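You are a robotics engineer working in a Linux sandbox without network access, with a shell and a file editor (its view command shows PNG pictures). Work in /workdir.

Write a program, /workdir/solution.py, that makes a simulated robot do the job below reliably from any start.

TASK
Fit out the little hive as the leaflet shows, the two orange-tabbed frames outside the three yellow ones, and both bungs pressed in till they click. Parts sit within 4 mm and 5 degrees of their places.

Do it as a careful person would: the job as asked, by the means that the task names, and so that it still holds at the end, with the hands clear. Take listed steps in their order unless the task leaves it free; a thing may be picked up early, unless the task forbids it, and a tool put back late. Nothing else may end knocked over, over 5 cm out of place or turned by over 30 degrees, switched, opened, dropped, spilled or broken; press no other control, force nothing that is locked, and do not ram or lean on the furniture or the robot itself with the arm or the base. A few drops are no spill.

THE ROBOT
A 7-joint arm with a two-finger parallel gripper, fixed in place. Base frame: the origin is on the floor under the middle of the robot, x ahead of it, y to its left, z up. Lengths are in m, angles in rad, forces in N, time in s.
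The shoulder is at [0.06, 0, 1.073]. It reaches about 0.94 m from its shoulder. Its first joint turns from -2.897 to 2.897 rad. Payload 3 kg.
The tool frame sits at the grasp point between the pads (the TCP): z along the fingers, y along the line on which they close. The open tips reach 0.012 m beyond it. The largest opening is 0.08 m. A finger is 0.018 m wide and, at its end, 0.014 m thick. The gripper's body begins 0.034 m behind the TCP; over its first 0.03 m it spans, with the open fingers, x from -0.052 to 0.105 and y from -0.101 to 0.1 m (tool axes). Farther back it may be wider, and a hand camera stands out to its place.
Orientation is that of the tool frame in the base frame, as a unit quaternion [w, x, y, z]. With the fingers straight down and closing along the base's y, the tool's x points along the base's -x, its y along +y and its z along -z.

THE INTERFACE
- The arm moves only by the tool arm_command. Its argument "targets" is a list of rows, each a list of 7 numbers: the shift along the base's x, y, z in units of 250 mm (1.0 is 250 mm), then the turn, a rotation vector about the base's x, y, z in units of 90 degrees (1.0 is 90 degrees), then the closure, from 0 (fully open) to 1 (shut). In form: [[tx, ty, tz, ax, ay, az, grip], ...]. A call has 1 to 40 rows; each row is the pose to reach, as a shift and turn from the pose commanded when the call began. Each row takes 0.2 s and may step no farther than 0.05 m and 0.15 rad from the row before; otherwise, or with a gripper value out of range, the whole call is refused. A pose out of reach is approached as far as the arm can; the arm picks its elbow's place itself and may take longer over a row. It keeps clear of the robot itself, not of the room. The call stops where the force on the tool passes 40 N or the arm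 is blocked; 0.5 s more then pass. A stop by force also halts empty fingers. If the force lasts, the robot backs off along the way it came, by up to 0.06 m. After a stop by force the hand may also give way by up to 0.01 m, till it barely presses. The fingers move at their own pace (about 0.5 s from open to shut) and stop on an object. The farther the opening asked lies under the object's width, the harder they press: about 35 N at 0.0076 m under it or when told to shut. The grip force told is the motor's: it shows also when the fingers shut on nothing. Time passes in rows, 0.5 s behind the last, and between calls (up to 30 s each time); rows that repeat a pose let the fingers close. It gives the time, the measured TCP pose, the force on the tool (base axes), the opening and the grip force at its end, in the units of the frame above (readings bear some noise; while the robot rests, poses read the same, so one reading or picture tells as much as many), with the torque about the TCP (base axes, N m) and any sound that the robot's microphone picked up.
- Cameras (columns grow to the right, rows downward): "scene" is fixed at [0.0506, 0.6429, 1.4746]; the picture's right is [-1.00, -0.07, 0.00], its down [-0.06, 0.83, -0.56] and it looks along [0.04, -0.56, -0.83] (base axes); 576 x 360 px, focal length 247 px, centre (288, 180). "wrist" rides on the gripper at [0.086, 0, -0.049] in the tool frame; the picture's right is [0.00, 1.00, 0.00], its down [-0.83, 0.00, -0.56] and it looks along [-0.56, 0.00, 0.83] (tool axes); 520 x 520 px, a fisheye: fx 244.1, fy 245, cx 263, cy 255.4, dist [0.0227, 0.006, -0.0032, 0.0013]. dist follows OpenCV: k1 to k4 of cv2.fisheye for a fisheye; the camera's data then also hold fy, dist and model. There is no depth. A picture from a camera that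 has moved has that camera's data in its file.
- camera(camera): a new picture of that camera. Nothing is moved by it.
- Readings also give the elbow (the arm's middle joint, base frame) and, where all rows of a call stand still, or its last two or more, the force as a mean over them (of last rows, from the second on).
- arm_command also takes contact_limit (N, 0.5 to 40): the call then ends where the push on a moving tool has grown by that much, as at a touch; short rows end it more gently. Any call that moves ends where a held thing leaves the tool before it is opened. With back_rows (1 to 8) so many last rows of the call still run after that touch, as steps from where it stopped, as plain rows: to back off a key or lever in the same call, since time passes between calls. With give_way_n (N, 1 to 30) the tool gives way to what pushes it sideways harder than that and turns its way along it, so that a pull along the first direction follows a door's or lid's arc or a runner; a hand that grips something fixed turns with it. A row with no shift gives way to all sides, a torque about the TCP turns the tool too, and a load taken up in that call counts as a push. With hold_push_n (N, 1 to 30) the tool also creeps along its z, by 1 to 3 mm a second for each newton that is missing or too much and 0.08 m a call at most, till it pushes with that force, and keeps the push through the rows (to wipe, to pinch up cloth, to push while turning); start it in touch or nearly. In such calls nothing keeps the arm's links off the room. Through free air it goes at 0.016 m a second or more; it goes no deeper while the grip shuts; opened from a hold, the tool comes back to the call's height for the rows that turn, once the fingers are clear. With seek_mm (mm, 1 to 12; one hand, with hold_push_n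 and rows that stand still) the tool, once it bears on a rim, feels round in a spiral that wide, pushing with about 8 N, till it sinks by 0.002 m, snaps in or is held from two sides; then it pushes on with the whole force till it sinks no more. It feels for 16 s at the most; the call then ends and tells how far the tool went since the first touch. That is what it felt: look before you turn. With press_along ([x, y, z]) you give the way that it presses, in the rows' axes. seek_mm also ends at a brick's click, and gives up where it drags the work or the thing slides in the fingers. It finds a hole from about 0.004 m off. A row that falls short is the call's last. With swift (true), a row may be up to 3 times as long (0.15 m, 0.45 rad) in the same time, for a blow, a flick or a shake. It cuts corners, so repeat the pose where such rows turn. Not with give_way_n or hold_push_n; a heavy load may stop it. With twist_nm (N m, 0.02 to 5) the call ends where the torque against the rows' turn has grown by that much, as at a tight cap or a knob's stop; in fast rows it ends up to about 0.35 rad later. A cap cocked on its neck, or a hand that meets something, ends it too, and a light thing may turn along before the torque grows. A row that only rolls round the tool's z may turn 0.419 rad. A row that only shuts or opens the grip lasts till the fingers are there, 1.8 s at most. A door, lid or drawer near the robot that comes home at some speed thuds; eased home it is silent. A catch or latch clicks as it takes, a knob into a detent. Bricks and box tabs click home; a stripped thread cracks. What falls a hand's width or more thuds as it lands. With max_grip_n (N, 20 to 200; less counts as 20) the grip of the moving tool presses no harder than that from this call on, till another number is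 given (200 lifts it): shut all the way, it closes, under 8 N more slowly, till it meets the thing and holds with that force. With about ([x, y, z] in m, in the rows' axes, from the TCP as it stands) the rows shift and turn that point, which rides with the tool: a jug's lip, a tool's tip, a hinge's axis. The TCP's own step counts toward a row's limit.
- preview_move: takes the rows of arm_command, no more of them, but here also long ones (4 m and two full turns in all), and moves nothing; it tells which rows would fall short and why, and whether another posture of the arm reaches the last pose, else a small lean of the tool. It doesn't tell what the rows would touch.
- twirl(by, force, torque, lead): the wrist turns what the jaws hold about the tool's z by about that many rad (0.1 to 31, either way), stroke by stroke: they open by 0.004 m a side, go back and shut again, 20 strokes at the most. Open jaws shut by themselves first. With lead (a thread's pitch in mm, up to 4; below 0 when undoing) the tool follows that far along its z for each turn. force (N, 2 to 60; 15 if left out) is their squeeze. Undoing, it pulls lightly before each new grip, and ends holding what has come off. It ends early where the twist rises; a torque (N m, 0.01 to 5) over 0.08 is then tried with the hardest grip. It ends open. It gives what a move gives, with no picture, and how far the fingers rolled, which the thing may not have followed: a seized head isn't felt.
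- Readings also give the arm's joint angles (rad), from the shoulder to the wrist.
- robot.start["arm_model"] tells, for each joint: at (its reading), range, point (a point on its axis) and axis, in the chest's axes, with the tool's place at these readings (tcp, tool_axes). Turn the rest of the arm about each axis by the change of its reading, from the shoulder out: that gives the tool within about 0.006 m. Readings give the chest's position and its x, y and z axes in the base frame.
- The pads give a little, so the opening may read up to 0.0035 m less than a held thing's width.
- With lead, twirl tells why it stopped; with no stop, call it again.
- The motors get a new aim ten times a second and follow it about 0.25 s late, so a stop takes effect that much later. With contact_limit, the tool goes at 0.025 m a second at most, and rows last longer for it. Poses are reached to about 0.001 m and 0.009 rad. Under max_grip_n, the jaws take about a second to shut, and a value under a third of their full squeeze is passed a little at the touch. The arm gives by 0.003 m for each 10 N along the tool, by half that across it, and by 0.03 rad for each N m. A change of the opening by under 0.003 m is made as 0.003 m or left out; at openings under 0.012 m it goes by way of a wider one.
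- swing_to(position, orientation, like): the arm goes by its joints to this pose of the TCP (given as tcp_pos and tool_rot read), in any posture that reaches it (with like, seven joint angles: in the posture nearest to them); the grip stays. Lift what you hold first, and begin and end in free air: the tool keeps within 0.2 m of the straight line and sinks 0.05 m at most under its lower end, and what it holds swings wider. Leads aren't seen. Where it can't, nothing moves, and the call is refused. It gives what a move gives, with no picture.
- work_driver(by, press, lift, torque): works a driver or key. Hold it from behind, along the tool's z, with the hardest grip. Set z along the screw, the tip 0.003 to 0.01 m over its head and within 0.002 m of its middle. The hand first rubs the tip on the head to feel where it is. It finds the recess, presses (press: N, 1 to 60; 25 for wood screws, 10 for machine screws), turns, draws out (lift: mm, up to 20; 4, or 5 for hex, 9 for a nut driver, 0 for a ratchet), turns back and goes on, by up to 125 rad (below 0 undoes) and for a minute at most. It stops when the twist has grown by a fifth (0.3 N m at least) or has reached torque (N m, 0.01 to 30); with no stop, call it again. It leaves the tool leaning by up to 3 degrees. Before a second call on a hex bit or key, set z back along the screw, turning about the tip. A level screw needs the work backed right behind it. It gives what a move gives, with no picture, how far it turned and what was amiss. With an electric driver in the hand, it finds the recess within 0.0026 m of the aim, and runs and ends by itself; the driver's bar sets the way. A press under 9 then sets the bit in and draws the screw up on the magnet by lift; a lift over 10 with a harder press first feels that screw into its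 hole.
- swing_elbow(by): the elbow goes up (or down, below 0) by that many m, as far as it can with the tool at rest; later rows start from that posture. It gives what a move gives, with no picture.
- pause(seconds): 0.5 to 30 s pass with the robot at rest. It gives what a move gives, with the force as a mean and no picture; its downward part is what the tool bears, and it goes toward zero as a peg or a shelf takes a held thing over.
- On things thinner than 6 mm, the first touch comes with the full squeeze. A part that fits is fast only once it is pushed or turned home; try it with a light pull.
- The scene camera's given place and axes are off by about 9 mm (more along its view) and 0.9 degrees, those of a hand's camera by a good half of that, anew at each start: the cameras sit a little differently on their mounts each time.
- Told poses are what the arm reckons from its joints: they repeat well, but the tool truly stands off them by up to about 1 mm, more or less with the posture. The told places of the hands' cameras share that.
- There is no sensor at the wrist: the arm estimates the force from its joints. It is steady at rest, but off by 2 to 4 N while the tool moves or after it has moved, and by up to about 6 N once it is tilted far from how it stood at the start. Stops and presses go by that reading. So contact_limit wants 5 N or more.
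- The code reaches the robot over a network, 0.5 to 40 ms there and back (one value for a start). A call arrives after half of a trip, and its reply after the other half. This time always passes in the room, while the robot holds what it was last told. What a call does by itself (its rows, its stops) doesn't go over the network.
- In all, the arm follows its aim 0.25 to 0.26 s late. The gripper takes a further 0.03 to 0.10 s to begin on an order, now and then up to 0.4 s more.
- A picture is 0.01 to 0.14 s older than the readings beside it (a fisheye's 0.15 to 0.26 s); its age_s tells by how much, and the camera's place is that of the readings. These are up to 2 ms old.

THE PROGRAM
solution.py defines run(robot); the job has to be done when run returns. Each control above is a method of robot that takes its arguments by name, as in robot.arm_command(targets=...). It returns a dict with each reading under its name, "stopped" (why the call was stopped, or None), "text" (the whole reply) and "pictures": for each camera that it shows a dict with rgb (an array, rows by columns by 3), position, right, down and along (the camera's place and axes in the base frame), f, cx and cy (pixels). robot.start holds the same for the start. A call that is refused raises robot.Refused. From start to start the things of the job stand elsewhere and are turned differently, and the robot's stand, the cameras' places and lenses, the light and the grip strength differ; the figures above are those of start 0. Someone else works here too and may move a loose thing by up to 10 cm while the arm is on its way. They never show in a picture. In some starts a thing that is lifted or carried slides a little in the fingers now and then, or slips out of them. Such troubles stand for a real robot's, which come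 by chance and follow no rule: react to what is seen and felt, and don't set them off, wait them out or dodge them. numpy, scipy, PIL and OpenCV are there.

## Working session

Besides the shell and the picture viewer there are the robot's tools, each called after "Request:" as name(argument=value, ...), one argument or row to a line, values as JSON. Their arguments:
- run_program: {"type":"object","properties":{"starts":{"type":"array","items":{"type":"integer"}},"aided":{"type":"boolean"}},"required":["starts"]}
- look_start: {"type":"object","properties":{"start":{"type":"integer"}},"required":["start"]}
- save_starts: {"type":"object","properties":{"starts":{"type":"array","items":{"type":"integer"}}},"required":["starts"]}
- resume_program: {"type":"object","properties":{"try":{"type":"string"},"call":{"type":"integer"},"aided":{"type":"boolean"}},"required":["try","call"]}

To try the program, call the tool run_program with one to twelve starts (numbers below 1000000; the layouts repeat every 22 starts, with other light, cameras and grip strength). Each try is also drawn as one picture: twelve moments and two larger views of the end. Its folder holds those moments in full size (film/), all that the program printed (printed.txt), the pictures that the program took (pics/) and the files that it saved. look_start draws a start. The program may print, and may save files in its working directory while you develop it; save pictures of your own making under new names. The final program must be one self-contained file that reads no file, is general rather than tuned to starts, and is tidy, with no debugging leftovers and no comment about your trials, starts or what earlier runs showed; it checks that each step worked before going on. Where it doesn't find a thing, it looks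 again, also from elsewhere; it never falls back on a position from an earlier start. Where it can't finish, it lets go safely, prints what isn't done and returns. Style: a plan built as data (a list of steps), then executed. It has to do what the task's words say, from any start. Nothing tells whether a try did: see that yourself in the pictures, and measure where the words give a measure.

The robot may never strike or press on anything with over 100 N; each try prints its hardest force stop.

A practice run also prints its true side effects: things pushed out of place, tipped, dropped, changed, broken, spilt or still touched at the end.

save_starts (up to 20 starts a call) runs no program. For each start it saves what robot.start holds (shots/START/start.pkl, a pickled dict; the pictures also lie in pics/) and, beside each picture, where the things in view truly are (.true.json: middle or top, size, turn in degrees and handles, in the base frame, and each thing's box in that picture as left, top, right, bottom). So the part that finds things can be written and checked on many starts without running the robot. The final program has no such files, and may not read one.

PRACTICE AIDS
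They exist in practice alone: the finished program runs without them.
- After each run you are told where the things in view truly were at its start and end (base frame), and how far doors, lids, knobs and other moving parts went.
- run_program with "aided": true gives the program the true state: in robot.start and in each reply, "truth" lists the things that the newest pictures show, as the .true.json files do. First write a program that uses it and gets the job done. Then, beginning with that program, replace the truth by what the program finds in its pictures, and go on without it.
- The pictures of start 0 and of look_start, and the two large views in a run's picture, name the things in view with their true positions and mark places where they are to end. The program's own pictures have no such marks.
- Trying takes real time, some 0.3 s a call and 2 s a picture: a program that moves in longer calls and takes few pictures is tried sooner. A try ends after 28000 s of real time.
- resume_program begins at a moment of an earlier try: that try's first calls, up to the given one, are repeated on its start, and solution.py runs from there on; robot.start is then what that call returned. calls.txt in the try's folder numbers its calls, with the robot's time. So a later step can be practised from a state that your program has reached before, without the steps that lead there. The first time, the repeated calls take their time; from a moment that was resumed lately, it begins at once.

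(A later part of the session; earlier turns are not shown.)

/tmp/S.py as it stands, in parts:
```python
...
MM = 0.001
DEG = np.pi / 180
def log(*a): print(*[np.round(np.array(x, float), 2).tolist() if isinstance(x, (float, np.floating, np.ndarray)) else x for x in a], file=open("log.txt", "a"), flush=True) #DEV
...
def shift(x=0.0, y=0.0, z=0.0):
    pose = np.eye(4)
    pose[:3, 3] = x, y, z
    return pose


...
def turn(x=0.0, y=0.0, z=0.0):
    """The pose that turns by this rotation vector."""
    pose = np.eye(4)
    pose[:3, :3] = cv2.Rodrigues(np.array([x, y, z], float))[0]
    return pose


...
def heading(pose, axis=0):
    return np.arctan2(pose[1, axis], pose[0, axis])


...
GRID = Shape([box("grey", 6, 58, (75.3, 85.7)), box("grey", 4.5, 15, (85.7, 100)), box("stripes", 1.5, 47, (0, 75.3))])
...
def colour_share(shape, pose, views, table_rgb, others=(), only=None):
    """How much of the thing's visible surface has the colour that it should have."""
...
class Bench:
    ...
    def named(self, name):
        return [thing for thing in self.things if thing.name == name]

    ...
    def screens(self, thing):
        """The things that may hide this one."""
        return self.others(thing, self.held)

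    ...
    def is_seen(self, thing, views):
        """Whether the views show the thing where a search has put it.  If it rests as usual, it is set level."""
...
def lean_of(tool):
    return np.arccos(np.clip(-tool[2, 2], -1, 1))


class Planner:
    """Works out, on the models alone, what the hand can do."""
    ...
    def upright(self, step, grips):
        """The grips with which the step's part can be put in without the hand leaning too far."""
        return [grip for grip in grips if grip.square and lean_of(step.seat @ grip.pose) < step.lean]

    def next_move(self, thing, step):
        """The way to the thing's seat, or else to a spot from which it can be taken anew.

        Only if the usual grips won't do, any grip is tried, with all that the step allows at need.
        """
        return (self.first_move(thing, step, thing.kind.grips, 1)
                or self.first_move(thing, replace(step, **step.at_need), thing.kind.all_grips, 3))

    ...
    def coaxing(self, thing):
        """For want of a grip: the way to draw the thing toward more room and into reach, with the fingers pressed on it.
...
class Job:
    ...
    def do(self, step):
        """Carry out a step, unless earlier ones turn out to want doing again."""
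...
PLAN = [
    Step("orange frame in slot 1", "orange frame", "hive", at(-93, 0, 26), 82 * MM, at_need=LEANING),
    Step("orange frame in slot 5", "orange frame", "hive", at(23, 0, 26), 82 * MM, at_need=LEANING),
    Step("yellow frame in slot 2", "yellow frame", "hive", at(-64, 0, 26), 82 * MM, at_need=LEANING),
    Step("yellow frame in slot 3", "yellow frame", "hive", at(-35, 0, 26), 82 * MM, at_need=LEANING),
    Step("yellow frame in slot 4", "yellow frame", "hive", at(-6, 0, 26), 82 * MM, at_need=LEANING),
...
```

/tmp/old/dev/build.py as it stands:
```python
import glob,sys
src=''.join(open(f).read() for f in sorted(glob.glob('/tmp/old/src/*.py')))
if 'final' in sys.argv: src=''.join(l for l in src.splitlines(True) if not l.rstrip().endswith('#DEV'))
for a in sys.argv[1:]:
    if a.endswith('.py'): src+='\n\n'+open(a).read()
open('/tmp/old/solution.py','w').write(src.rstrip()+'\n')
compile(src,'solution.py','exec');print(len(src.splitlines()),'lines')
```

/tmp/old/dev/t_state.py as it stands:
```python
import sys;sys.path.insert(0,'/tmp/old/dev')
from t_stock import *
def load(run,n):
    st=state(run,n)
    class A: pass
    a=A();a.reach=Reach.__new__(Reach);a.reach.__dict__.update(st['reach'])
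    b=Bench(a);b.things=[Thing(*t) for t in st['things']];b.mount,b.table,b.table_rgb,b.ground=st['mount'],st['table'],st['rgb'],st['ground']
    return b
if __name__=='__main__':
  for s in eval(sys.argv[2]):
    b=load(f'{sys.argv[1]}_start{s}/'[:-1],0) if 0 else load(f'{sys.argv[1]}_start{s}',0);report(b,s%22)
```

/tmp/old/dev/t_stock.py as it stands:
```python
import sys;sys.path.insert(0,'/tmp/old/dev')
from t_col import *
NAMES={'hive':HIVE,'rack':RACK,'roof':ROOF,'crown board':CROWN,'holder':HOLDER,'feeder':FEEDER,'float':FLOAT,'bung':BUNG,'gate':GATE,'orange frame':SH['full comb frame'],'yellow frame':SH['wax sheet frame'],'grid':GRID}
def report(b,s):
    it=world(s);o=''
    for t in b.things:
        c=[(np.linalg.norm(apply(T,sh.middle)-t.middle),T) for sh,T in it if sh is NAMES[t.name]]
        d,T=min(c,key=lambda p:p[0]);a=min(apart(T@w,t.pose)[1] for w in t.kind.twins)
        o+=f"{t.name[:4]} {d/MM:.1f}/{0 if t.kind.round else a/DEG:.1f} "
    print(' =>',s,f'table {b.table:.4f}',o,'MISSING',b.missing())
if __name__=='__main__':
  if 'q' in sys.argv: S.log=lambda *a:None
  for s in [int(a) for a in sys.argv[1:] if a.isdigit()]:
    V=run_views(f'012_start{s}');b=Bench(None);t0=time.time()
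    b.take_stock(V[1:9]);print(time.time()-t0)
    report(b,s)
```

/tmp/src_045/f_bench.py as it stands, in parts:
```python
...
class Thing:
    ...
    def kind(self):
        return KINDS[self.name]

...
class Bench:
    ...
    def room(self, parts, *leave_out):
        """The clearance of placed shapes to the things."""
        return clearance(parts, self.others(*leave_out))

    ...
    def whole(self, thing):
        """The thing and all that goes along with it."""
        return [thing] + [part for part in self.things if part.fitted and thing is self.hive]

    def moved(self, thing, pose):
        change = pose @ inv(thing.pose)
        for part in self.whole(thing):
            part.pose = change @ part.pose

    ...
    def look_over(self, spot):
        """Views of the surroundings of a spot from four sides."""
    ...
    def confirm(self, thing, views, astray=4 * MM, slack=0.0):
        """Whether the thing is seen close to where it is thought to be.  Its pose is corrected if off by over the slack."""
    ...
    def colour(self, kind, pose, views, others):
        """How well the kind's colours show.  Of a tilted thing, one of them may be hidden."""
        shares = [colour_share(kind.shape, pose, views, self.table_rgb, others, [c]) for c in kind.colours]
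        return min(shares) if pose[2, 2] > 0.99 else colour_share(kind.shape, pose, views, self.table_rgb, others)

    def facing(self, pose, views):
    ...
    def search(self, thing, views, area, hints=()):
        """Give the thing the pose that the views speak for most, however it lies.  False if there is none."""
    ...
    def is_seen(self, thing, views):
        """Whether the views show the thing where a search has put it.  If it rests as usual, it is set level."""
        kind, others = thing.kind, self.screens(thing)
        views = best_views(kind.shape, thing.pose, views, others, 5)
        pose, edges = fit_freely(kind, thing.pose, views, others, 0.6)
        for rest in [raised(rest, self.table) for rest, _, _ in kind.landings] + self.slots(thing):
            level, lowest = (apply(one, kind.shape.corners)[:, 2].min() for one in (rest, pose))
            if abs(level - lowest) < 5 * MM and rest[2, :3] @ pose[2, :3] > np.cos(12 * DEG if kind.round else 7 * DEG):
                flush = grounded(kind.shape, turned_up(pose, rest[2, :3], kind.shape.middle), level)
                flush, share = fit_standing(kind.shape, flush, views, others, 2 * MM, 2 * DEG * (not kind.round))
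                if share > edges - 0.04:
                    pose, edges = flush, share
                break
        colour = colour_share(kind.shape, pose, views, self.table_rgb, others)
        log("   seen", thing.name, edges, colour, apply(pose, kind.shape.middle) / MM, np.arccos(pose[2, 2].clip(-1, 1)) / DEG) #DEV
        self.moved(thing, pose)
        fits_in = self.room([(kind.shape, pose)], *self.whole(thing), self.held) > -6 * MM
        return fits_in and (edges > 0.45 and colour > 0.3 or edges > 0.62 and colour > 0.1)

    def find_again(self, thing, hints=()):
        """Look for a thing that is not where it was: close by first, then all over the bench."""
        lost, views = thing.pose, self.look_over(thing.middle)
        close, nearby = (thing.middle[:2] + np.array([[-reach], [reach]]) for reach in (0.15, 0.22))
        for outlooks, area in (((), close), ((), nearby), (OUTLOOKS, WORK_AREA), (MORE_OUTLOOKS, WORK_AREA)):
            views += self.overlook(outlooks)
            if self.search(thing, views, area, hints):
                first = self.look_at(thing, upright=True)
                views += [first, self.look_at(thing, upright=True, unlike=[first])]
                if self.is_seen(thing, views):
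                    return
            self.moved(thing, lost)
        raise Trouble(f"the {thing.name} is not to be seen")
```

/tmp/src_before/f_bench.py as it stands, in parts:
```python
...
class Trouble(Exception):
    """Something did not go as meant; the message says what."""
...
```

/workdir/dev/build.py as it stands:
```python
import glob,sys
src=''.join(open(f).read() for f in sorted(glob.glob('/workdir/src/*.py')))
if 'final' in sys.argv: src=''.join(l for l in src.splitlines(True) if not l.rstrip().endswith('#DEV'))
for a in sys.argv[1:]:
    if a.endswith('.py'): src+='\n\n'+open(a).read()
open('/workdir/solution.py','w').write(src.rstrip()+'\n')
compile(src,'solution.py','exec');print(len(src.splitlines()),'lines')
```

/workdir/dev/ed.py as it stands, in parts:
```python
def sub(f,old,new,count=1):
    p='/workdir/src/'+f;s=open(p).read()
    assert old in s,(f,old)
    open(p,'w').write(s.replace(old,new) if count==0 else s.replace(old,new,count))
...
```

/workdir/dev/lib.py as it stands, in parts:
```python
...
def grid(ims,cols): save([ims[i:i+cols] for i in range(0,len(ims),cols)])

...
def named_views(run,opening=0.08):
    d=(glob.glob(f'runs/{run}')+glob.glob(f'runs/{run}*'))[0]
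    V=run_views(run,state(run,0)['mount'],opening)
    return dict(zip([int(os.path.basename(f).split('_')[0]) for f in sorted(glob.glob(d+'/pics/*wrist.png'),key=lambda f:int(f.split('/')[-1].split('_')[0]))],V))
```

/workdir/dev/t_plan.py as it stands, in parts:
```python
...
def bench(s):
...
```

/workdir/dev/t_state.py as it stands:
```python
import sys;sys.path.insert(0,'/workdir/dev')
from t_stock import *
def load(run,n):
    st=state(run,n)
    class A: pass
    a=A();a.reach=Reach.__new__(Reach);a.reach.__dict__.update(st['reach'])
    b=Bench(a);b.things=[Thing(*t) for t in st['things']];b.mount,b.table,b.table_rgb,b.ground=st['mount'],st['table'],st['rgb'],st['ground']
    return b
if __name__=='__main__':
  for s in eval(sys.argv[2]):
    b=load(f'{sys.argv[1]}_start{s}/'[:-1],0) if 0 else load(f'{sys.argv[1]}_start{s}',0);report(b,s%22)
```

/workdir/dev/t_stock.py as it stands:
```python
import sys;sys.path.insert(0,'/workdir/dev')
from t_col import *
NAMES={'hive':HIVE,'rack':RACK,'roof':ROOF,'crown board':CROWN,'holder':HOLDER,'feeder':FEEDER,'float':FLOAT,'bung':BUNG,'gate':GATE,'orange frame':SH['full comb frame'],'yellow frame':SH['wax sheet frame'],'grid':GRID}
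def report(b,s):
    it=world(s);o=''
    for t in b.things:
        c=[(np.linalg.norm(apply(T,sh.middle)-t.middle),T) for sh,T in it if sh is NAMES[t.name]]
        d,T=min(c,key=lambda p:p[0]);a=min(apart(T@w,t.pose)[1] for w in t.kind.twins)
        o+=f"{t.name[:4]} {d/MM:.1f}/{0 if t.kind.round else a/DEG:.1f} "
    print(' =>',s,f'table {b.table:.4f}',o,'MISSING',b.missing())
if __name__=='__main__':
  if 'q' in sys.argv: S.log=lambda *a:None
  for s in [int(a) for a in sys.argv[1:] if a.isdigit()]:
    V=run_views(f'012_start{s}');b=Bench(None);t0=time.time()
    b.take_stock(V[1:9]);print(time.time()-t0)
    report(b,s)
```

```bash
cd /workdir; cat src/e_arm.py
```

```text
# ---------------------------------------------------------------- the arm

DOWN = turn(y=np.pi)


class Trouble(Exception):
    """Something did not go as meant; the message says what."""


def raised(pose, by):
    return shift(z=by) @ pose


def lean_and_yaw(tool):
    """The tool's orientation as a turn about the vertical, followed by a lean (a rotation vector)."""
    axis = np.cross((0, 0, -1), tool[:3, 2])
    lean = unit(axis) * np.arctan2(np.linalg.norm(axis), -tool[2, 2])
    return lean, heading(turn(*-lean) @ tool @ DOWN)


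class Reach:
    """The arm's geometry: tells which poses of the tool it reaches with room to spare."""

    def __init__(self, start):
        model, chest = start["arm_model"], np.array(start["chest position"])
        self.zero = np.array(model["at"])
        self.points, self.axes = np.array(model["point"]) + chest, unit(np.array(model["axis"]))
        self.tcp = np.array(model["tcp"]) + chest
        self.turned = Rotation.from_matrix(np.array(model["tool_axes"]).T).as_matrix()
        self.low, self.high = (np.array(model["range"]) + (0.12, -0.12)).T
        self.low[3] = 0.68
        self.shoulder = self.points[0]

    def radius(self, points):
        return np.linalg.norm((points - self.shoulder)[..., :2], axis=-1)

    def azimuth(self, points):
        return np.arctan2(points[..., 1] - self.shoulder[1], points[..., 0] - self.shoulder[0])

    def _forward(self, joints):
        turned, moved = np.eye(3)[None], np.zeros((1, 3))
        points, axes = np.zeros((2, len(joints), 7, 3))
        for i, (point, axis, angle) in enumerate(zip(self.points, self.axes, (joints - self.zero).T)):
            points[:, i], axes[:, i] = turned @ point + moved, turned @ axis
            turned = turned @ Rotation.from_rotvec(angle[:, None] * axis).as_matrix()
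            moved = points[:, i] - turned @ point
        return turned @ self.tcp + moved, turned @ self.turned, points, axes

    def wrists(self, joints):
        return self._forward(joints)[2][:, 5]

    def solve(self, tools):
        """Joint angles for each pose, with the elbow up, and whether they reach it."""
        tools = np.array(tools).reshape(-1, 4, 4)
        joints = np.tile([0, 0.5, 0, 1.7, 0, 0.9, 0], (len(tools), 1))
        joints[:, 0] = self.azimuth(tools[:, :3, 3] - 0.2 * tools[:, :3, 2])
        joints[:, 6] = joints[:, 0] - [lean_and_yaw(tool)[1] for tool in tools]
        for step in range(24):
            tcp, turned, points, axes = self._forward(joints)
            twist = Rotation.from_matrix(tools[:, :3, :3] @ turned.transpose(0, 2, 1)).as_rotvec()
            miss = np.c_[tools[:, :3, 3] - tcp, 0.3 * twist]
            jacobian = np.concatenate([np.cross(axes, tcp[:, None] - points), 0.3 * axes], 2)
            square = jacobian.transpose(0, 2, 1) @ jacobian + 2e-4 * np.eye(6)
            change = (jacobian @ np.linalg.solve(square, miss[..., None]))[..., 0]
            joints += change / np.maximum(1, np.abs(change).max(1, keepdims=True) / 0.4)
            joints[:, 2] *= 0.8 if step < 14 else 1
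            joints[:, :6] = np.clip(joints[:, :6], self.low[:6], self.high[:6])
        middle = (self.low[6] + self.high[6]) / 2
        joints[:, 6] = middle + wrap(joints[:, 6] - middle)
        return joints, (np.abs(miss).max(1) < 0.7 * MM) & (np.abs(joints[:, 6] - middle) < self.high[6] - middle)


class Arm:
    """Moves the tool through poses of the base frame."""

    def __init__(self, robot):
        self.robot, self.reach = robot, Reach(robot.start)
        self.asked, self.clicked = 0.08, False
        self._note(robot.start)

    def _note(self, reply):
        self.reply = reply
        w, *xyz = reply["tool_rot"]
        self.tool = shift(*reply["tcp_pos"])
        self.tool[:3, :3] = Rotation.from_quat([*xyz, w]).as_matrix()
        self.opening, self.joints = reply["gripper_width"], np.array(reply["joint angles"])
        self.clicked |= any(line.startswith("heard") and ("snap" in line or "click" in line)
                            for line in reply.get("text", "").splitlines())

    def run(self, poses, **options):
        """Go through the poses, one each row.  False if something stopped the arm."""
        for first in range(0, len(poses), 40):
            start = poses[first - 1] if first else self.tool
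            rows = [[*((pose - start)[:3, 3] / 0.25), *(rotvec(pose @ inv(start)) / (np.pi / 2)), 1 - self.asked / 0.08]
                    for pose in poses[first:first + 40]]
            try:
                self._note(self.robot.arm_command(targets=np.round(rows, 5).tolist(), **options))
            except self.robot.Refused as refusal:
                raise Trouble(f"a move was refused: {refusal}") from refusal
            if self.reply["stopped"] or "heard" in self.reply["text"]: log("   stop:", self.reply["stopped"], [l for l in self.reply["text"].splitlines() if "heard" in l], self.reply["force"], self.reply["wrist_torque"]) #DEV
            if self.reply["stopped"]:
                return False
        return True

    def line(self, start, goal, step, spin=None):
        """Poses on the way to the goal, eased at both ends."""
        (lean_a, yaw_a), (lean_b, yaw_b) = lean_and_yaw(start), lean_and_yaw(goal)
        spin = wrap(yaw_b - yaw_a) if spin is None else spin + wrap(yaw_b - yaw_a - spin)
        way = (goal - start)[:3, 3]
        angle = abs(spin) + np.linalg.norm(lean_b - lean_a)
        count = int(1.25 * max(np.linalg.norm(way) / step, angle / min(0.14, 4.5 * step))) + 1
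        speeds = np.clip(np.minimum(np.arange(count) + 1, count - np.arange(count)) / (0.2 * count + 1), 0, 1)
        return [shift(*(start[:3, 3] + t * way)) @ turn(*(lean_a + t * (lean_b - lean_a))) @ turn(z=yaw_a + t * spin) @ DOWN
                for t in np.cumsum(speeds) / speeds.sum()]

    def spin_to(self, goal):
        """How far the tool turns about the vertical on its way to the goal, given the wrist's range."""
        swing = self.reach.azimuth(goal[:3, 3]) - self.reach.azimuth(self.tool[:3, 3])
        return swing - (self.reach.solve([goal])[0][0, 6] - self.joints[6])

    def move(self, goal, step=0.03, rest=0):
        return self.run(self.line(self.tool, goal, step) + [goal] * rest)

    def travel(self, goal, level, load, step):
        """Up, across and down to the goal.  On the way across, the load (points of the tool's frame) is above the level."""
        spin = self.spin_to(goal)
        hang = max(-(load @ pose[2, :3]).min() for pose in [self.tool, *self.line(self.tool, goal, 0.1, spin)])
        up, over = (raised(pose, max(0, level + hang - pose[2, 3])) for pose in (self.tool, goal))
        return self.run(self.line(self.tool, up, step) + self.line(up, over, step, spin)
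                        + self.line(over, goal, step) + [goal] * 2)

    def swing(self, goal):
        """Go by the joints, into the posture that Reach plans with, if the robot will."""
        *xyz, w = Rotation.from_matrix(goal[:3, :3]).as_quat().tolist()
        try:
            self._note(self.robot.swing_to(position=goal[:3, 3].tolist(), orientation=[w, *xyz],
                                           like=self.reach.solve([goal])[0][0].tolist()))
        except self.robot.Refused as refusal:
            print(f"No swing: {refusal}")

    def settle(self, goal):
        """Go to a pose close by, exactly."""
        for _ in range(2):
            distance, angle = apart(self.tool, goal)
            if distance < 0.3 * MM and angle < 0.2 * DEG:
                break
            if not self.move(goal, 0.01, rest=1):
                return False
        return True

    def feel(self, goal, limit=7.0, step=4 * MM):
        """Go straight to the goal, but stop at a touch.  Returns the distance left."""
        way = (goal - self.tool)[:3, 3]
        self.run(poses_between(self.tool, goal, int(np.linalg.norm(way) / step) + 2)[1:], contact_limit=limit)
        return max(0.0, (goal - self.tool)[:3, 3] @ unit(way))

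    def lower(self, goal, gently):
        """Feel down to a goal below, the last stretch slowly.  Returns the height left."""
        above = raised(goal, gently)
        if self.tool[2, 3] < above[2, 3] + 5 * MM or self.feel(above, 8.0, 4.5 * MM) < 2 * MM:
            self.feel(goal, 7.0, 2 * MM)
        return self.tool[2, 3] - goal[2, 3]

    def press(self):
        """Push straight down till it clicks."""
        for force in (27.0, 33.0):
            if not self.clicked:
                short = self.feel(raised(self.tool, -24 * MM), force, 1.5 * MM)
                if not self.reply["stopped"]:
                    self.run([raised(self.tool, short)])

    def set_opening(self, opening):
        self.asked = min(opening, 0.08)
        self.run([self.tool] * 4)
```

```bash
cd /workdir; cat > dev/t_125.py <<'E'
import sys;sys.path.insert(0,'/workdir/dev')
from t_state import *
V=named_views('045_start125')
b=load('045_start125',5)
g=b.named('grid')[0]
g.pose=shift(0.6158,0.078,0.789)@turn(z=-87*DEG)@turn(x=np.pi)@shift(*-GRID.middle)
views=[V[k] for k in (248,251,254,257,261,263,265)]
print(b.is_seen(g,views), g.middle, heading(g.pose)/DEG)
others=b.screens(g)
for k in (248,251,254,257,261,263,265):
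    print(k,[round(colour_share(GRID,g.pose,[V[k]],b.table_rgb,others,[c]),2) for c in ('grey','stripes')])
p=Planner(b);t0=time.time()
w=p.next_move(g,PLAN[5]);print(w and (w.final,w.grip.width,lean_of(g.pose@w.grip.pose)/DEG,w.goal[:3,3]),time.time()-t0)
w=p.coaxing(g);print(w and ((w.goal-g.pose)[:3,3],(g.pose@w.grip.pose)[:3,3]))
ims=[]
for k in (251,263,265,219):
    v=V[k];light = np.log(v.image.mean(2) + 8)
    ripple = np.clip(400 * np.abs(light - cv2.GaussianBlur(light, (0, 0), 2)), 0, 100)
    r=cv2.medianBlur(np.uint8(ripple), 11)
    ims+=[v.rgb,np.dstack([np.uint8(r*2.5)]*3)]
grid(ims,4)
E
OMP_NUM_THREADS=1 python3 dev/t_125.py
```

```text
False [0.61584083 0.07786995 0.78920441] -86.39169503033095
248 [np.float64(0.85), np.float64(0.1)]
251 [np.float64(0.87), np.float64(0.11)]
254 [np.float64(0.78), np.float64(0.6)]
257 [np.float64(0.49), np.float64(0.06)]
261 [np.float64(0.86), np.float64(0.02)]
263 [np.float64(0.93), np.float64(0.04)]
265 [np.float64(0.86), np.float64(0.02)]
None 5.545682907104492
(array([-0.04228617, -0.01539091,  0.        ]), array([0.6166099 , 0.07718668, 0.85320082]))
```

View /workdir/dev/m.png

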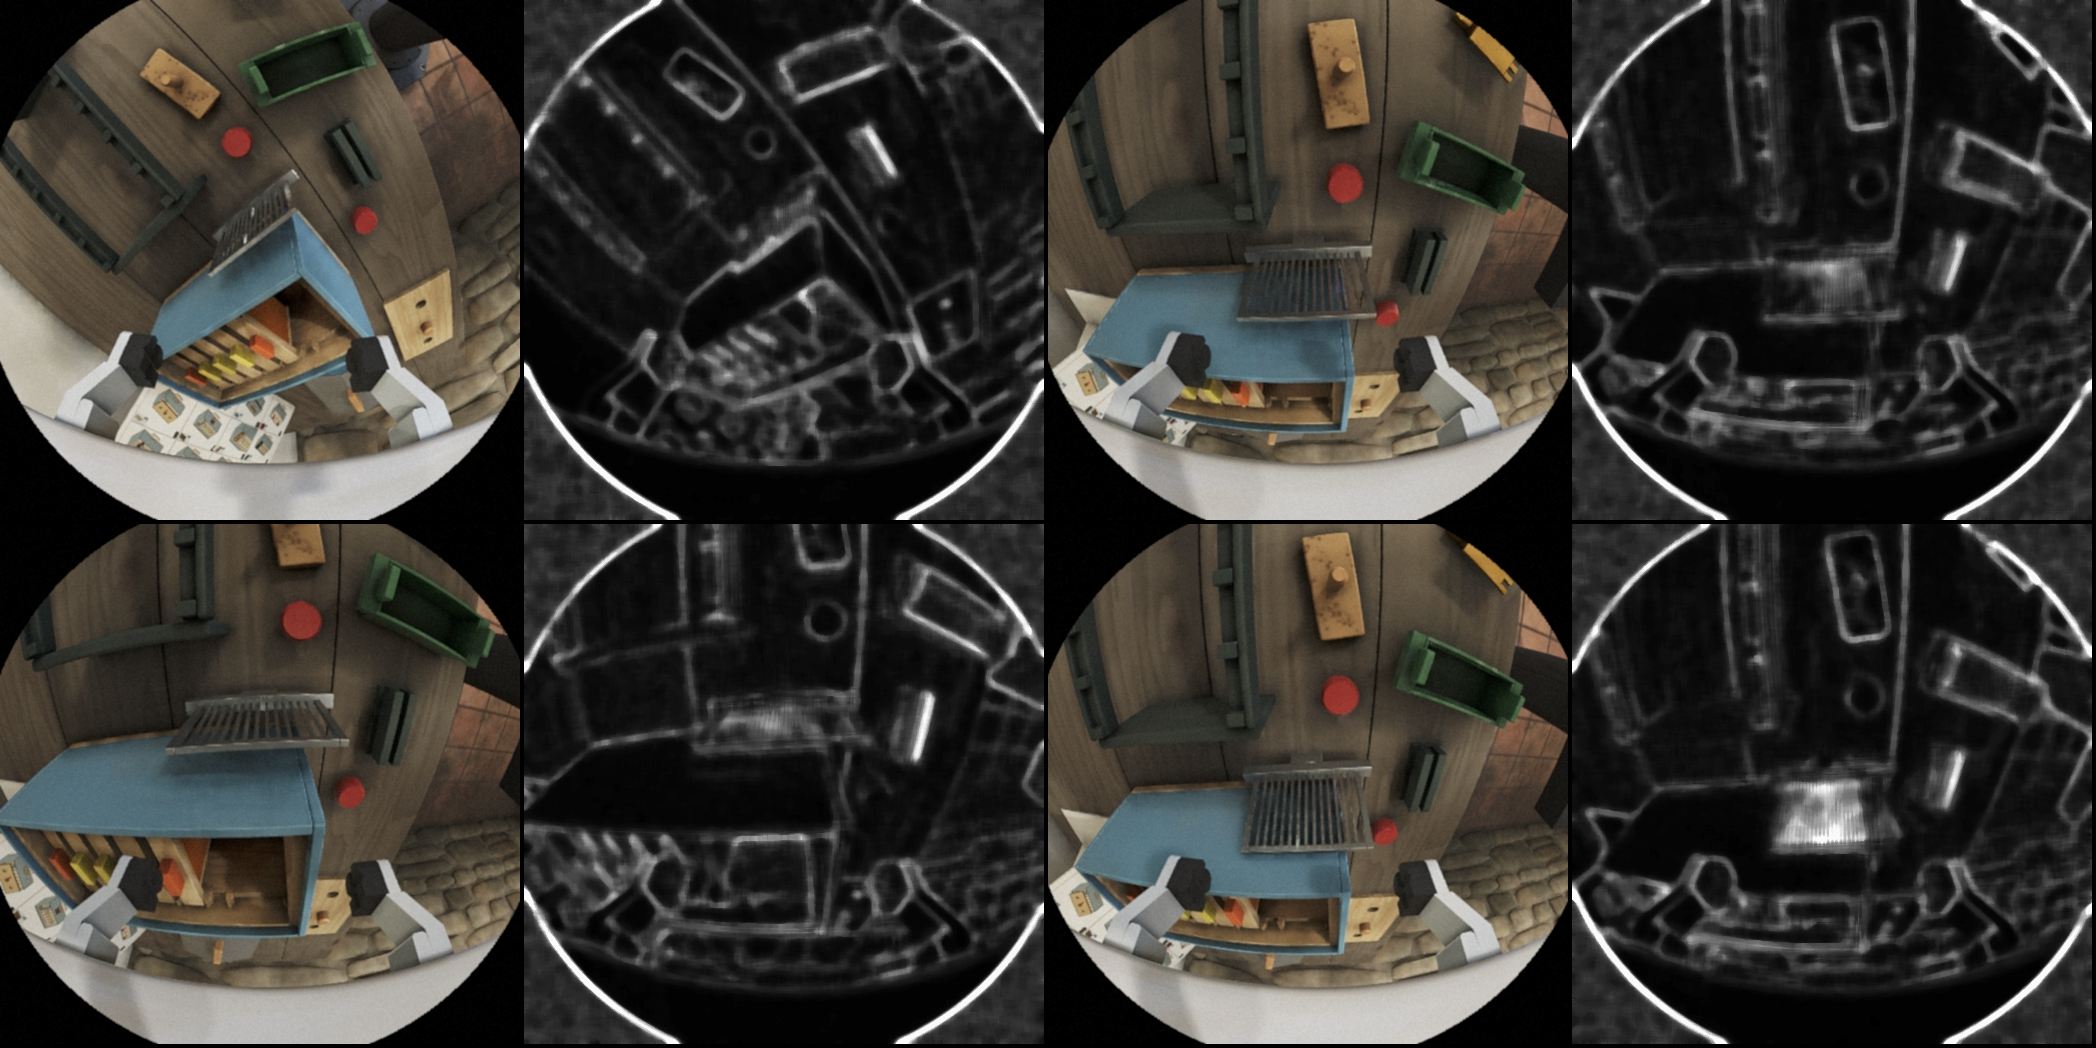

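```bash
cd /workdir; python3 - <<'E'
import sys;sys.path.insert(0,'dev')
from ed import *
sub('f_bench.py','''        """How well the kind's colours show.  Of a tilted thing, one of them may be hidden."""
        shares = [colour_share(kind.shape, pose, views, self.table_rgb, others, [c]) for c in kind.colours]
        return min(shares) if pose[2, 2] > 0.99 else colour_share(kind.shape, pose, views, self.table_rgb, others)
''','''        """How well the kind's colours show: each of them, if the thing is upright."""
        if pose[2, 2] > 0.99:
            return min(colour_share(kind.shape, pose, views, self.table_rgb, others, [c]) for c in kind.colours)
        return self.overall_colour(kind, pose, views, others)

    def overall_colour(self, kind, pose, views, others):
        """How well the colours show on whatever is in sight of the thing; those that it is told by count half."""
        return np.mean([colour_share(kind.shape, pose, views, self.table_rgb, others, only) for only in (None, kind.colours)])
''')
sub('f_bench.py','''        colour = colour_share(kind.shape, pose, views, self.table_rgb, others)
        log("   seen"''','''        colour = self.overall_colour(kind, pose, views, others)
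        log("   seen"''')
E
cat > dev/t_125.py <<'E'
import sys;sys.path.insert(0,'/workdir/dev')
from t_state import *
V=named_views('045_start125')
b=load('045_start125',5)
g=b.named('grid')[0]
g.pose=shift(0.6158,0.078,0.789)@turn(z=-87*DEG)@turn(x=np.pi)@shift(*-GRID.middle)
views=[V[k] for k in (248,251,254,257,261,263,265)]
print(b.is_seen(g,views), g.middle, heading(g.pose)/DEG)
print([b.confirm(g,[v]) for v in views])
views=[V[k] for k in V if 248<=k<=304]
print(b.search(g,views,np.array([(0.8,0.2),(0.98,0.5)])),g.middle, b.is_seen(g,views))
E
OMP_NUM_THREADS=1 python3 dev/t_125.py; tail -12 log.txt; cat dev/t_cases.py | head -30
```

```text
True [0.61584083 0.07786995 0.78920441] -86.39169503033095
[np.True_, np.True_, np.True_, np.True_, np.True_, np.True_, np.True_]
True [0.88504014 0.33071195 0.78858573] True
   seen crown board 0.75 0.87 [684.52, 292.62, 783.04] 14.34
   seen grid 0.53 0.16 [615.84, 77.87, 789.2] 179.75
   seen grid 0.53 0.56 [615.84, 77.87, 789.2] 179.75
   confirm grid 0.56 0.52 [-0.0, 0.3, 0.0, 0.0, -0.0, 0.3]
   confirm grid 0.49 0.56 [0.3, -0.9, -0.0, -0.0, 0.0, -0.5]
   confirm grid 0.57 0.77 [-0.3, 0.2, 0.0, 0.0, -0.0, 0.1]
   confirm grid 0.67 0.39 [0.4, 0.8, -0.0, 0.0, -0.0, 0.3]
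   confirm grid 0.57 0.48 [-0.5, -0.3, 0.0, -0.0, 0.0, -0.1]
   confirm grid 0.54 0.59 [0.2, -0.1, -0.0, -0.0, 0.0, -0.0]
   confirm grid 0.56 0.48 [-0.3, -0.0, 0.0, 0.0, -0.0, 0.1]
   search grid [122.67, 122.2, 113.49, 112.6, 92.56, 90.03, 77.69, 75.03] [[885.0, 331.0, 789.0]]
   seen grid 0.46 0.49 [885.2, 330.83, 788.41] 149.94
"""t_cases.py PART(0/1/all) [filter words]"""
import sys;sys.path.insert(0,'/workdir/dev')
from t_state import *
import glob
S.log=lambda *a:None
import os;R=float(os.environ.get("R",.22));exec(os.environ.get("X",""),S.__dict__)
def get(key):
    c=pickle.load(open(f'/tmp/cases/{key}.pkl','rb'));b=Bench(None)
    b.things=[Thing(*t) for t in c['things']];b.mount,b.table,b.table_rgb,b.ground=c['mount'],c['table'],c['rgb'],c['ground']
    for t in b.things: t.pose[:3,:3]=Rotation.from_matrix(t.pose[:3,:3]).as_matrix()
    views=[]
    for d in c['views']:
        T=d['told'];v=View(dict(rgb=cv2.imdecode(d['png'],1),f=d['focal'][0],fy=d['focal'][1],cx=d['centre'][0],cy=d['centre'][1],dist=list(d['bend'][:-1][::-1]),position=T[:3,3],right=T[:3,0],down=T[:3,1],along=T[:3,2]),d['tool'],d['opening'],b.mount);views.append(v)
    th=Thing(c['name'],shift(*c['spot'])@shift(*-KINDS[c['name']].shape.middle));b.things.append(th)
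    return b,th,views,c['truth']
def keys(): return sorted(f.split('/')[-1][:-4] for f in glob.glob('/tmp/cases/*.pkl'))
def one(key):
    b,th,views,t=get(key);t0=time.time()
    ok=b.search(th,views,th.middle[:2]+np.array([[-R],[R]]));seen=ok and b.is_seen(th,views)
    d=np.linalg.norm(th.middle-t['centre'])/MM;a=abs(np.arccos(th.pose[2,2].clip(-1,1))/DEG-t['tilt'])
    good=d<6 and a<10
    print(f"{key:18s} {th.name:13s} z{t['centre'][2]} t{t['tilt']:<4} d{d:<4.0f} a{a:<4.0f} seen {int(seen)} {'ok' if good and seen else 'UNSEEN' if good else 'WRONG' if seen else 'MISS'} {time.time()-t0:.0f}s",flush=True)
if __name__=='__main__':
    K=keys()
    if len(sys.argv)>2: K=[k for k in K if k in sys.argv[2:]]
    for k in (K if sys.argv[1]=='all' else K[int(sys.argv[1])::2]): one(k)
```

```bash
cd /workdir; python3 - <<'E'
import sys;sys.path.insert(0,'dev')
from ed import *
sub('f_bench.py','''        """How well the kind's colours show: each of them, if the thing is upright."""
        if pose[2, 2] > 0.99:
            return min(colour_share(kind.shape, pose, views, self.table_rgb, others, [c]) for c in kind.colours)
        return self.overall_colour(kind, pose, views, others)

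    def overall_colour(self, kind, pose, views, others):
        """How well the colours show on whatever is in sight of the thing; those that it is told by count half."""
        return np.mean([colour_share(kind.shape, pose, views, self.table_rgb, others, only) for only in (None, kind.colours)])
''','''        """How well the kind's colours show.  Of a tilted thing, one of them may be hidden."""
        def share(only):
            return colour_share(kind.shape, pose, views, self.table_rgb, others, only)
        return min(share([c]) for c in kind.colours) if pose[2, 2] > 0.99 else (share(kind.colours) + share(None)) / 2
''')
sub('f_bench.py','''        colour = self.overall_colour(kind, pose, views, others)
        log("   seen"''','''        colour = colour_share(kind.shape, pose, views, self.table_rgb, others)
        log("   seen"''')
sub('f_bench.py','''        """Look for a thing that is not where it was: close by first, then all over the bench."""
        lost, views = thing.pose, self.look_over(thing.middle)
''','''        """Look for a thing that is not where it was: close by first, then all over the bench.

        If it is seen clearly nowhere, the first find that the close looks bear out will do.
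        """
        lost, views, faint = thing.pose, self.look_over(thing.middle), []
''')
sub('f_bench.py','''                    return
            self.moved(thing, lost)
        raise Trouble(f"the {thing.name} is not to be seen")
''','''                    return
                if self.confirm(thing, views[-2:]):
                    faint.append(thing.pose)
            self.moved(thing, lost)
        if not faint:
            raise Trouble(f"the {thing.name} is not to be seen")
        self.moved(thing, faint[0])
''')
E
python3 dev/build.py; python3 dev/lint.py
```

```text
2336 lines
unused def run
attrs never read []
unused local __init__ solid
UNDEFINED run pickle
long 23 176
sus 23 def log(*a): print(*[np.round(np.array(x, float), 2).tolist() if isinstance(x, (float, np.floating, np.ndarray)) else x for x in a], file=open("log.txt", "a"), flush=True) #DEV
sus 24 def off(a, b): return np.r_[(inv(a) @ b)[:3, 3] / MM, rotvec(inv(a) @ b) / DEG].round(1) #DEV
sus 639 log("   lengthwise", np.array(found)[:, 0].round(), max(found)[1] / MM) #DEV
sus 715 # log(red/green), log(blue/green) and log(green), each against the table's; then how much they vary.
sus 740 light = np.log(view.image.mean(2) + 8)
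sus 743 logs = np.log((view.image / table_rgb + 0.05) / 1.05)
long 1105 225
sus 1105 if self.reply["stopped"] or "heard" in self.reply["text"]: log("   stop:", self.reply["stopped"], [l for l in self.reply["text"].splitlines() if "heard" in l], self.reply["force"], self.reply["wrist_torque"]) #DEV
sus 1299 log("   SHORT", distance / MM, angle / DEG, arm.joints) #DEV
sus 1315 log("   in hand", [round(float(q), 2) for _, q in fits], off(view.tool, pose @ inv(self.in_hand))) #DEV
sus 1377 log("   confirm", thing.name, edges, colour, off(thing.pose, pose)) #DEV
sus 1451 log(name, np.array([q for q, _ in found])) #DEV
long 1509 155
sus 1509 log("   search", thing.name, np.array([q for q, _ in found[:8]]), [np.round(apply(p, kind.shape.middle) / MM).tolist() for _, p in found[:1]]) #DEV
long 1529 132
sus 1529 log("   seen", thing.name, edges, colour, apply(pose, kind.shape.middle) / MM, np.arccos(pose[2, 2].clip(-1, 1)) / DEG) #DEV
sus 1957 log("==", step.words, self.arm.reply["time_s"]) #DEV
long 1962 282
sus 1962 log("  way", thing.name, way.final, way.drag, lean_of(thing.pose @ way.grip.pose) / DEG, lean_of(way.goal @ way.grip.pose) / DEG, way.grip.width / MM, way.opening / MM, way.goal[:3, 3] / MM, np.arccos(way.goal[2, 2].clip(-1, 1)) / DEG, way.grip in thing.kind.grips) #DEV
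sus 1967 log("  TROUBLE", trouble) #DEV
sus 2066 log("   met at", off(tool, arm.tool), arm.reply["force"], arm.reply["wrist_torque"]) #DEV
sus 2073 log("   grip", arm.opening / MM, arm.reply["grip_force"], off(tool, arm.tool)) #DEV
sus 2080 log("   out", out[:3, 3] / MM) #DEV
sus 2121 log("   put down", left / MM) #DEV
sus 2134 log("   dragged", off(tool, arm.tool), arm.reply["force"], arm.opening / MM) #DEV
sus 2146 log("   coax touch", off(tool, arm.tool), arm.reply["force"]) #DEV
sus 2149 log("   coaxed", off(way.goal @ way.grip.pose, arm.tool), arm.reply["force"]) #DEV
sus 2177 log("   left", nudge, left / MM, self.arm.reply["force"], self.arm.reply["wrist_torque"]) #DEV
long 2178 161
sus 2178 if step.blind and left > 3 * MM: keep = bench.in_hand; bench.look(); log("   goal", goal[:3, 3] / MM, heading(goal) / DEG); bench.in_hand = keep #DEV
sus 2182 log("   pressed", left / MM, self.arm.clicked) #DEV
sus 2204 log("   sits", thing.name, share, off(seat, pose)) #DEV
long 2328 346
sus 2328 import pickle; pickle.dump(dict(things=[(t.name, t.pose, t.fitted) for t in job.bench.things], mount=job.bench.mount, table=job.bench.table, rgb=job.bench.table_rgb, ground=job.bench.ground, time=job.arm.reply["time_s"], asked=job.arm.asked, reach=job.arm.reach.__dict__), open(f"state{PLAN.index(job.todo()[0])}.pkl", "wb")) #DEV
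```

```bash
cd /workdir; python3 - <<'E'
import sys;sys.path.insert(0,'dev')
from ed import *
sub('f_bench.py','''        fits_in = self.room([(kind.shape, pose)], *self.whole(thing), self.held) > -6 * MM
        return fits_in and (edges > 0.45 and colour > 0.3 or edges > 0.62 and colour > 0.1)
''','''        return self.fits_in(thing) and (edges > 0.45 and colour > 0.3 or edges > 0.62 and colour > 0.1)

    def fits_in(self, thing):
        return self.room([(thing.shape, thing.pose)], *self.whole(thing), self.held) > -6 * MM
''')
sub('f_bench.py','''                if self.confirm(thing, views[-2:]):
''','''                if self.fits_in(thing) and self.confirm(thing, views[-2:]):
''')
E
python3 dev/build.py
```

```text
2338 lines
```

Request:
run_program(
  starts=[125],
)

```text
start 125: the program ran to its end; ended at 733 s after 345 calls; force stops 0; side effects: none; picture: runs/046_start125/film.png
truly, at the start (base frame, m): hive box middle [0.703, 0.192, 0.805], turned -177.0 degrees; full comb frame middle [0.705, -0.124, 0.797], turned -90.0 degrees; wax sheet frame middle [0.705, -0.01, 0.797], turned -90.0 degrees; wax sheet frame middle [0.705, -0.086, 0.797], turned -90.0 degrees; wax sheet frame middle [0.705, -0.2, 0.797], turned -90.0 degrees; full comb frame middle [0.705, -0.162, 0.797], turned -90.0 degrees; queen excluder grid middle [0.705, -0.048, 0.794], turned -90.0 degrees; green feeder middle [0.487, -0.008, 0.766], turned -102.0 degrees; cork float middle [0.591, -0.073, 0.763], turned 10.0 degrees; entrance gate middle [0.468, -0.129, 0.752], turned 59.0 degrees; crown board middle [0.502, 0.458, 0.754], turned -94.0 degrees; hive roof middle [0.704, 0.543, 0.777], turned -100.0 degrees; red bung middle [0.525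, 0.169, 0.751], turned 31.0 degrees; red bung middle [0.586, 0.014, 0.751], turned 100.0 degrees
truly, at the end (base frame, m): hive box middle [0.701, 0.192, 0.805], turned -177.0 degrees; hive roof middle [0.701, 0.176, 0.896], turned -177.0 degrees; hive leaflet middle [0.975, 0.381, 0.873], turned -94.0 degrees
The hive is fitted out.
```

```bash
cd /workdir; sed -n '/== grid/,/== feeder/p' runs/046_start125/log.txt
```

```text
== grid beside the frames 281.4
  way grid True False 0.0 0.0 30.0 46.0 [655.33, 174.15, 760.06] 0.0 True
   confirm grid 0.66 0.83 [-0.1, 0.8, 0.0, 0.0, 0.0, 0.0]
   grip 29.6 32.4 [-0.4, 0.1, 0.2, 0.3, 0.3, 0.0]
   in hand [0.66, 0.62] [-2.2, 0.2, 0.6, -0.0, 0.3, 0.1]
   confirm hive 0.72 0.76 [-0.4, -0.3, 0.0, 0.0, 0.0, -0.1]
   left [0.0, 0.0, 0.0] -0.46 [-1.5, -0.7, 2.5] [0.11, 0.05, -0.11]
   confirm hive 0.67 0.77 [0.1, 0.1, 0.0, 0.0, 0.0, -0.0]
   sits grid 0.8 [-2.0, -0.0, -1.6, 0.1, 1.9, 0.4]
== feeder behind the grid 330.4
```

```bash
cd /workdir; cat dev/resume.py; sed -n '178,212p' runs/045_start125/calls.txt | cut -c1-150
```

```text
"""usage: resume.py RUN STEP -> builds solution.py that goes on from that step; prints try and call"""
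import sys,glob,pickle,base64,subprocess
d='/workdir/runs/'+sys.argv[1];n=int(sys.argv[2]);last=int(sys.argv[3]) if len(sys.argv)>3 else 99
st=pickle.load(open(f'{d}/state{n}.pkl','rb'))
st['home']=[p for name,p,_ in pickle.load(open(f'{d}/state0.pkl','rb'))['things'] if name=='hive'][0]
calls=[l.split() for l in open(d+'/calls.txt')]
call=max(int(c[0]) for c in calls if float(c[1])<=st['time']+0.06)
import numpy as np
def plain(x):
    if isinstance(x,np.ndarray): return ('A',x.tolist())
    if isinstance(x,dict): return {k:plain(v) for k,v in x.items()}
    if isinstance(x,(list,tuple)): return [plain(v) for v in x]
    return x.item() if isinstance(x,np.generic) else x
open('/tmp/extra.py','w').write(f'''
def _un(x):
    if isinstance(x,tuple): return np.array(x[1])
    if isinstance(x,dict): return {{k:_un(v) for k,v in x.items()}}
    if isinstance(x,list): return [_un(v) for v in x]
    return x
ST=_un({plain(st)!r})
Reach.__init__=lambda s,start: s.__dict__.update(ST["reach"])
def _survey(b):
    b.things=[Thing(*t) for t in ST["things"]]
    b.mount,b.table,b.table_rgb,b.ground,b.arm.asked=ST["mount"],ST["table"],ST["rgb"],ST["ground"],ST["asked"]
    b.home=ST["home"]
    b.look()
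Bench.survey=_survey
_run=run
def run(robot):
    global PLAN
    if "tool_rot" not in robot.start: robot.start.update(robot.pause(seconds=0.5))
    PLAN=PLAN[{n}:{last}]
    _run(robot)
''')
subprocess.run(['python3','/workdir/dev/build.py','/tmp/extra.py'])
print(d.split('/')[-1],call)
178 406.8 s swing_to
179 408.3 s arm_command
180 408.3 s camera
181 410.8 s swing_to
182 412.4 s arm_command
183 412.4 s camera
184 426.2 s swing_to
185 428.0 s arm_command
186 428.0 s camera
187 430.0 s arm_command
188 430.0 s camera
189 431.6 s arm_command
190 433.3 s swing_to
191 435.0 s arm_command
192 435.0 s camera
193 436.3 s arm_command
194 437.6 s swing_to
195 439.4 s arm_command
196 439.4 s camera
197 446.4 s arm_command
198 448.7 s swing_to
199 450.5 s arm_command
200 450.5 s camera
201 451.9 s arm_command
202 452.9 s arm_command
203 453.8 s arm_command
204 456.1 s arm_command
205 458.8 s arm_command
206 467.3 s arm_command
207 468.6 s arm_command
208 470.0 s arm_command
209 471.7 s arm_command
210 474.3 s arm_command
211 474.3 s camera
212 475.4 s arm_command
```

```bash
cd /workdir; cp -r src /tmp/src_046; python3 dev/resume.py 045_start125 5 6
```

```text
2360 lines
045_start125 139
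```

Request:
resume_program(
  try="045_start125",
  call=210,
)

```text
start 125: the program ran to its end; ended at 1009 s after 232 calls; force stops 0; side effects: none; picture: runs/047_start125/film.png
truly, at the start (base frame, m): hive box middle [0.703, 0.192, 0.805], turned -177.0 degrees; full comb frame middle [0.705, -0.124, 0.797], turned -90.0 degrees; wax sheet frame middle [0.705, -0.01, 0.797], turned -90.0 degrees; wax sheet frame middle [0.705, -0.086, 0.797], turned -90.0 degrees; wax sheet frame middle [0.705, -0.2, 0.797], turned -90.0 degrees; full comb frame middle [0.705, -0.162, 0.797], turned -90.0 degrees; queen excluder grid middle [0.705, -0.048, 0.794], turned -90.0 degrees; green feeder middle [0.487, -0.008, 0.766], turned -102.0 degrees; cork float middle [0.591, -0.073, 0.763], turned 10.0 degrees; entrance gate middle [0.468, -0.129, 0.752], turned 59.0 degrees; crown board middle [0.502, 0.458, 0.754], turned -94.0 degrees; hive roof middle [0.704, 0.543, 0.777], turned -100.0 degrees; red bung middle [0.525, 0.169, 0.751], turned 31.0 degrees; red bung middle [0.586, 0.014, 0.751], turned 100.0 degrees
truly, at the end (base frame, m): hive box middle [0.702, 0.192, 0.805], turned -176.0 degrees; full comb frame middle [0.68, 0.175, 0.813], turned 4.0 degrees; wax sheet frame middle [0.709, 0.177, 0.813], turned -176.0 degrees; wax sheet frame middle [0.738, 0.178, 0.813], turned -176.0 degrees; wax sheet frame middle [0.767, 0.181, 0.813], turned -176.0 degrees; full comb frame middle [0.796, 0.182, 0.813], turned 4.0 degrees; queen excluder grid middle [0.596, 0.048, 0.759], turned -105.0 degrees; green feeder middle [0.486, -0.014, 0.766], turned -109.0 degrees; cork float middle [0.591, -0.073, 0.763], turned 10.0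 degrees; entrance gate middle [0.468, -0.129, 0.752], turned 59.0 degrees; crown board middle [0.502, 0.458, 0.754], turned -94.0 degrees; hive roof middle [0.704, 0.543, 0.777], turned -100.0 degrees; red bung middle [0.525, 0.169, 0.751], turned 31.0 degrees; red bung middle [0.586, 0.015, 0.752], turned 98.0 degrees
No swing: it found no way there; nothing moved
No swing: it found no way there; nothing moved
Stopped: there is no way to bring the grid to its place.
Not done: grid beside the frames.
```

```bash
cd /workdir; python3 dev/build.py final; cat runs/047_start125/log.txt
```

```text
2313 lines
== grid beside the frames 474.3
  way grid True False 0.0 0.0 30.0 46.0 [654.82, 174.5, 758.86] 0.0 True
   confirm grid 0.1 0.17 [4.6, -2.5, 0.0, 0.0, 0.0, -0.1]
   confirm grid 0.11 0.13 [-4.7, -0.3, 0.0, 0.0, 0.0, -2.9]
   search grid [282.31, 281.51, 281.51, 281.33, 281.29, 171.5, 140.62, 125.81] [[616.0, 77.0, 789.0]]
   seen grid 0.54 0.21 [615.57, 77.49, 788.94] 179.4
   confirm grid 0.53 0.57 [-0.2, 0.1, 0.0, -0.0, 0.0, -0.2]
   search grid [258.82, 258.67, 258.59, 258.13, 83.7, 78.56, 74.9, 60.33] [[615.0, 78.0, 789.0]]
   seen grid 0.53 0.18 [615.49, 77.59, 788.98] 179.29
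   confirm grid 0.53 0.57 [0.0, -0.2, -0.0, -0.0, -0.0, -0.1]
   search grid [93.4, 92.96, 92.52, 86.1, 78.3, 74.85, 64.01, 56.56] [[895.0, 330.0, 780.0]]
   seen grid 0.44 0.21 [895.71, 329.63, 781.6] 150.56
   confirm grid 0.5 0.55 [-0.5, 0.0, -0.3, 0.1, -0.0, -0.2]
   search grid [115.78, 114.91, 106.97, 104.77, 85.41, 76.28, 75.41, 73.85] [[896.0, 336.0, 782.0]]
   seen grid 0.5 0.22 [896.64, 336.65, 781.61] 151.57
   confirm grid 0.51 0.56 [-0.0, -0.1, -0.0, -0.0, -0.0, 0.0]
   search grid [197.99, 197.96, 197.66, 197.36, 197.34, 94.04, 79.24, 78.43] [[616.0, 78.0, 789.0]]
   seen grid 0.54 0.25 [615.74, 77.91, 789.03] 179.39
   confirm grid 0.52 0.56 [0.0, 0.1, -0.0, -0.0, 0.0, -0.0]
   search grid [226.84, 226.68, 226.52, 225.77, 102.36, 84.62, 69.41, 69.36] [[616.0, 78.0, 789.0]]
   seen grid 0.52 0.2 [615.74, 77.92, 788.72] 179.45
   confirm grid 0.51 0.56 [0.1, -0.1, -0.0, 0.0, 0.0, 0.0]
   search grid [177.64, 177.24, 176.67, 176.42, 75.65, 75.57, 63.12, 62.65] [[616.0, 78.0, 789.0]]
   seen grid 0.52 0.16 [615.72, 77.87, 788.82] 179.46
   confirm grid 0.53 0.56 [0.1, 0.0, -0.0, -0.0, 0.0, -0.0]
   search grid [174.15, 173.75, 173.61, 173.1, 70.67, 70.61, 52.26, 51.87] [[616.0, 78.0, 789.0]]
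   seen grid 0.53 0.13 [615.75, 77.9, 789.4] 179.87
   confirm grid 0.54 0.56 [0.1, -0.1, 0.0, -0.0, 0.0, 0.1]
   confirm hive 0.59 0.85 [-0.2, -0.5, 0.0, 0.0, 0.0, -0.0]
   confirm bung 0.65 0.95 [0.4, 0.6, 0.0, 0.0, 0.0, 0.0]
  way grid False True 0.0 0.0 0.0 10.0 [573.46, 61.94, 839.03] 179.39 False
   confirm grid 0.57 0.5 [0.1, -0.3, -0.0, 0.0, -0.0, 0.0]
   stop: stopped in row 10: the force on the tool changed by as much as was asked; the commanded pose now lies on the row's line, as far along as the tool got [] [-0.1, -0.7, 2.0] [0.15, 0.08, -0.2]
   coax touch [-0.6, -0.3, 0.6, 0.0, 0.0, 0.1] [-0.1, -0.7, 2.0]
   coaxed [0.1, 0.1, -1.4, 0.1, -0.1, 0.2] [-0.3, 0.4, 2.9]
   confirm grid 0.28 0.35 [-1.7, 1.0, 0.0, 0.0, -0.0, 0.3]
   search grid [554.68, 554.5, 554.49, 554.34, 554.32, 250.96, 220.43, 220.42] [[595.0, 49.0, 758.0]]
   seen grid 0.74 0.74 [595.48, 49.0, 758.2] 106.63
   search grid [583.64, 583.62, 583.62, 583.48, 583.3, 582.46, 582.26, 581.2] [[595.0, 49.0, 759.0]]
   seen grid 0.74 0.74 [595.5, 48.99, 758.22] 106.61
   confirm hive 0.61 0.86 [-0.1, 0.2, 0.0, 0.0, 0.0, 0.0]
   confirm feeder 0.63 0.97 [5.8, 0.2, 0.0, 0.0, 0.0, -6.9]
   confirm float 0.65 0.98 [0.7, 0.2, 0.0, 0.0, 0.0, 0.6]
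   confirm bung 0.57 0.92 [0.5, 1.6, 0.0, 0.0, 0.0, 0.0]
```

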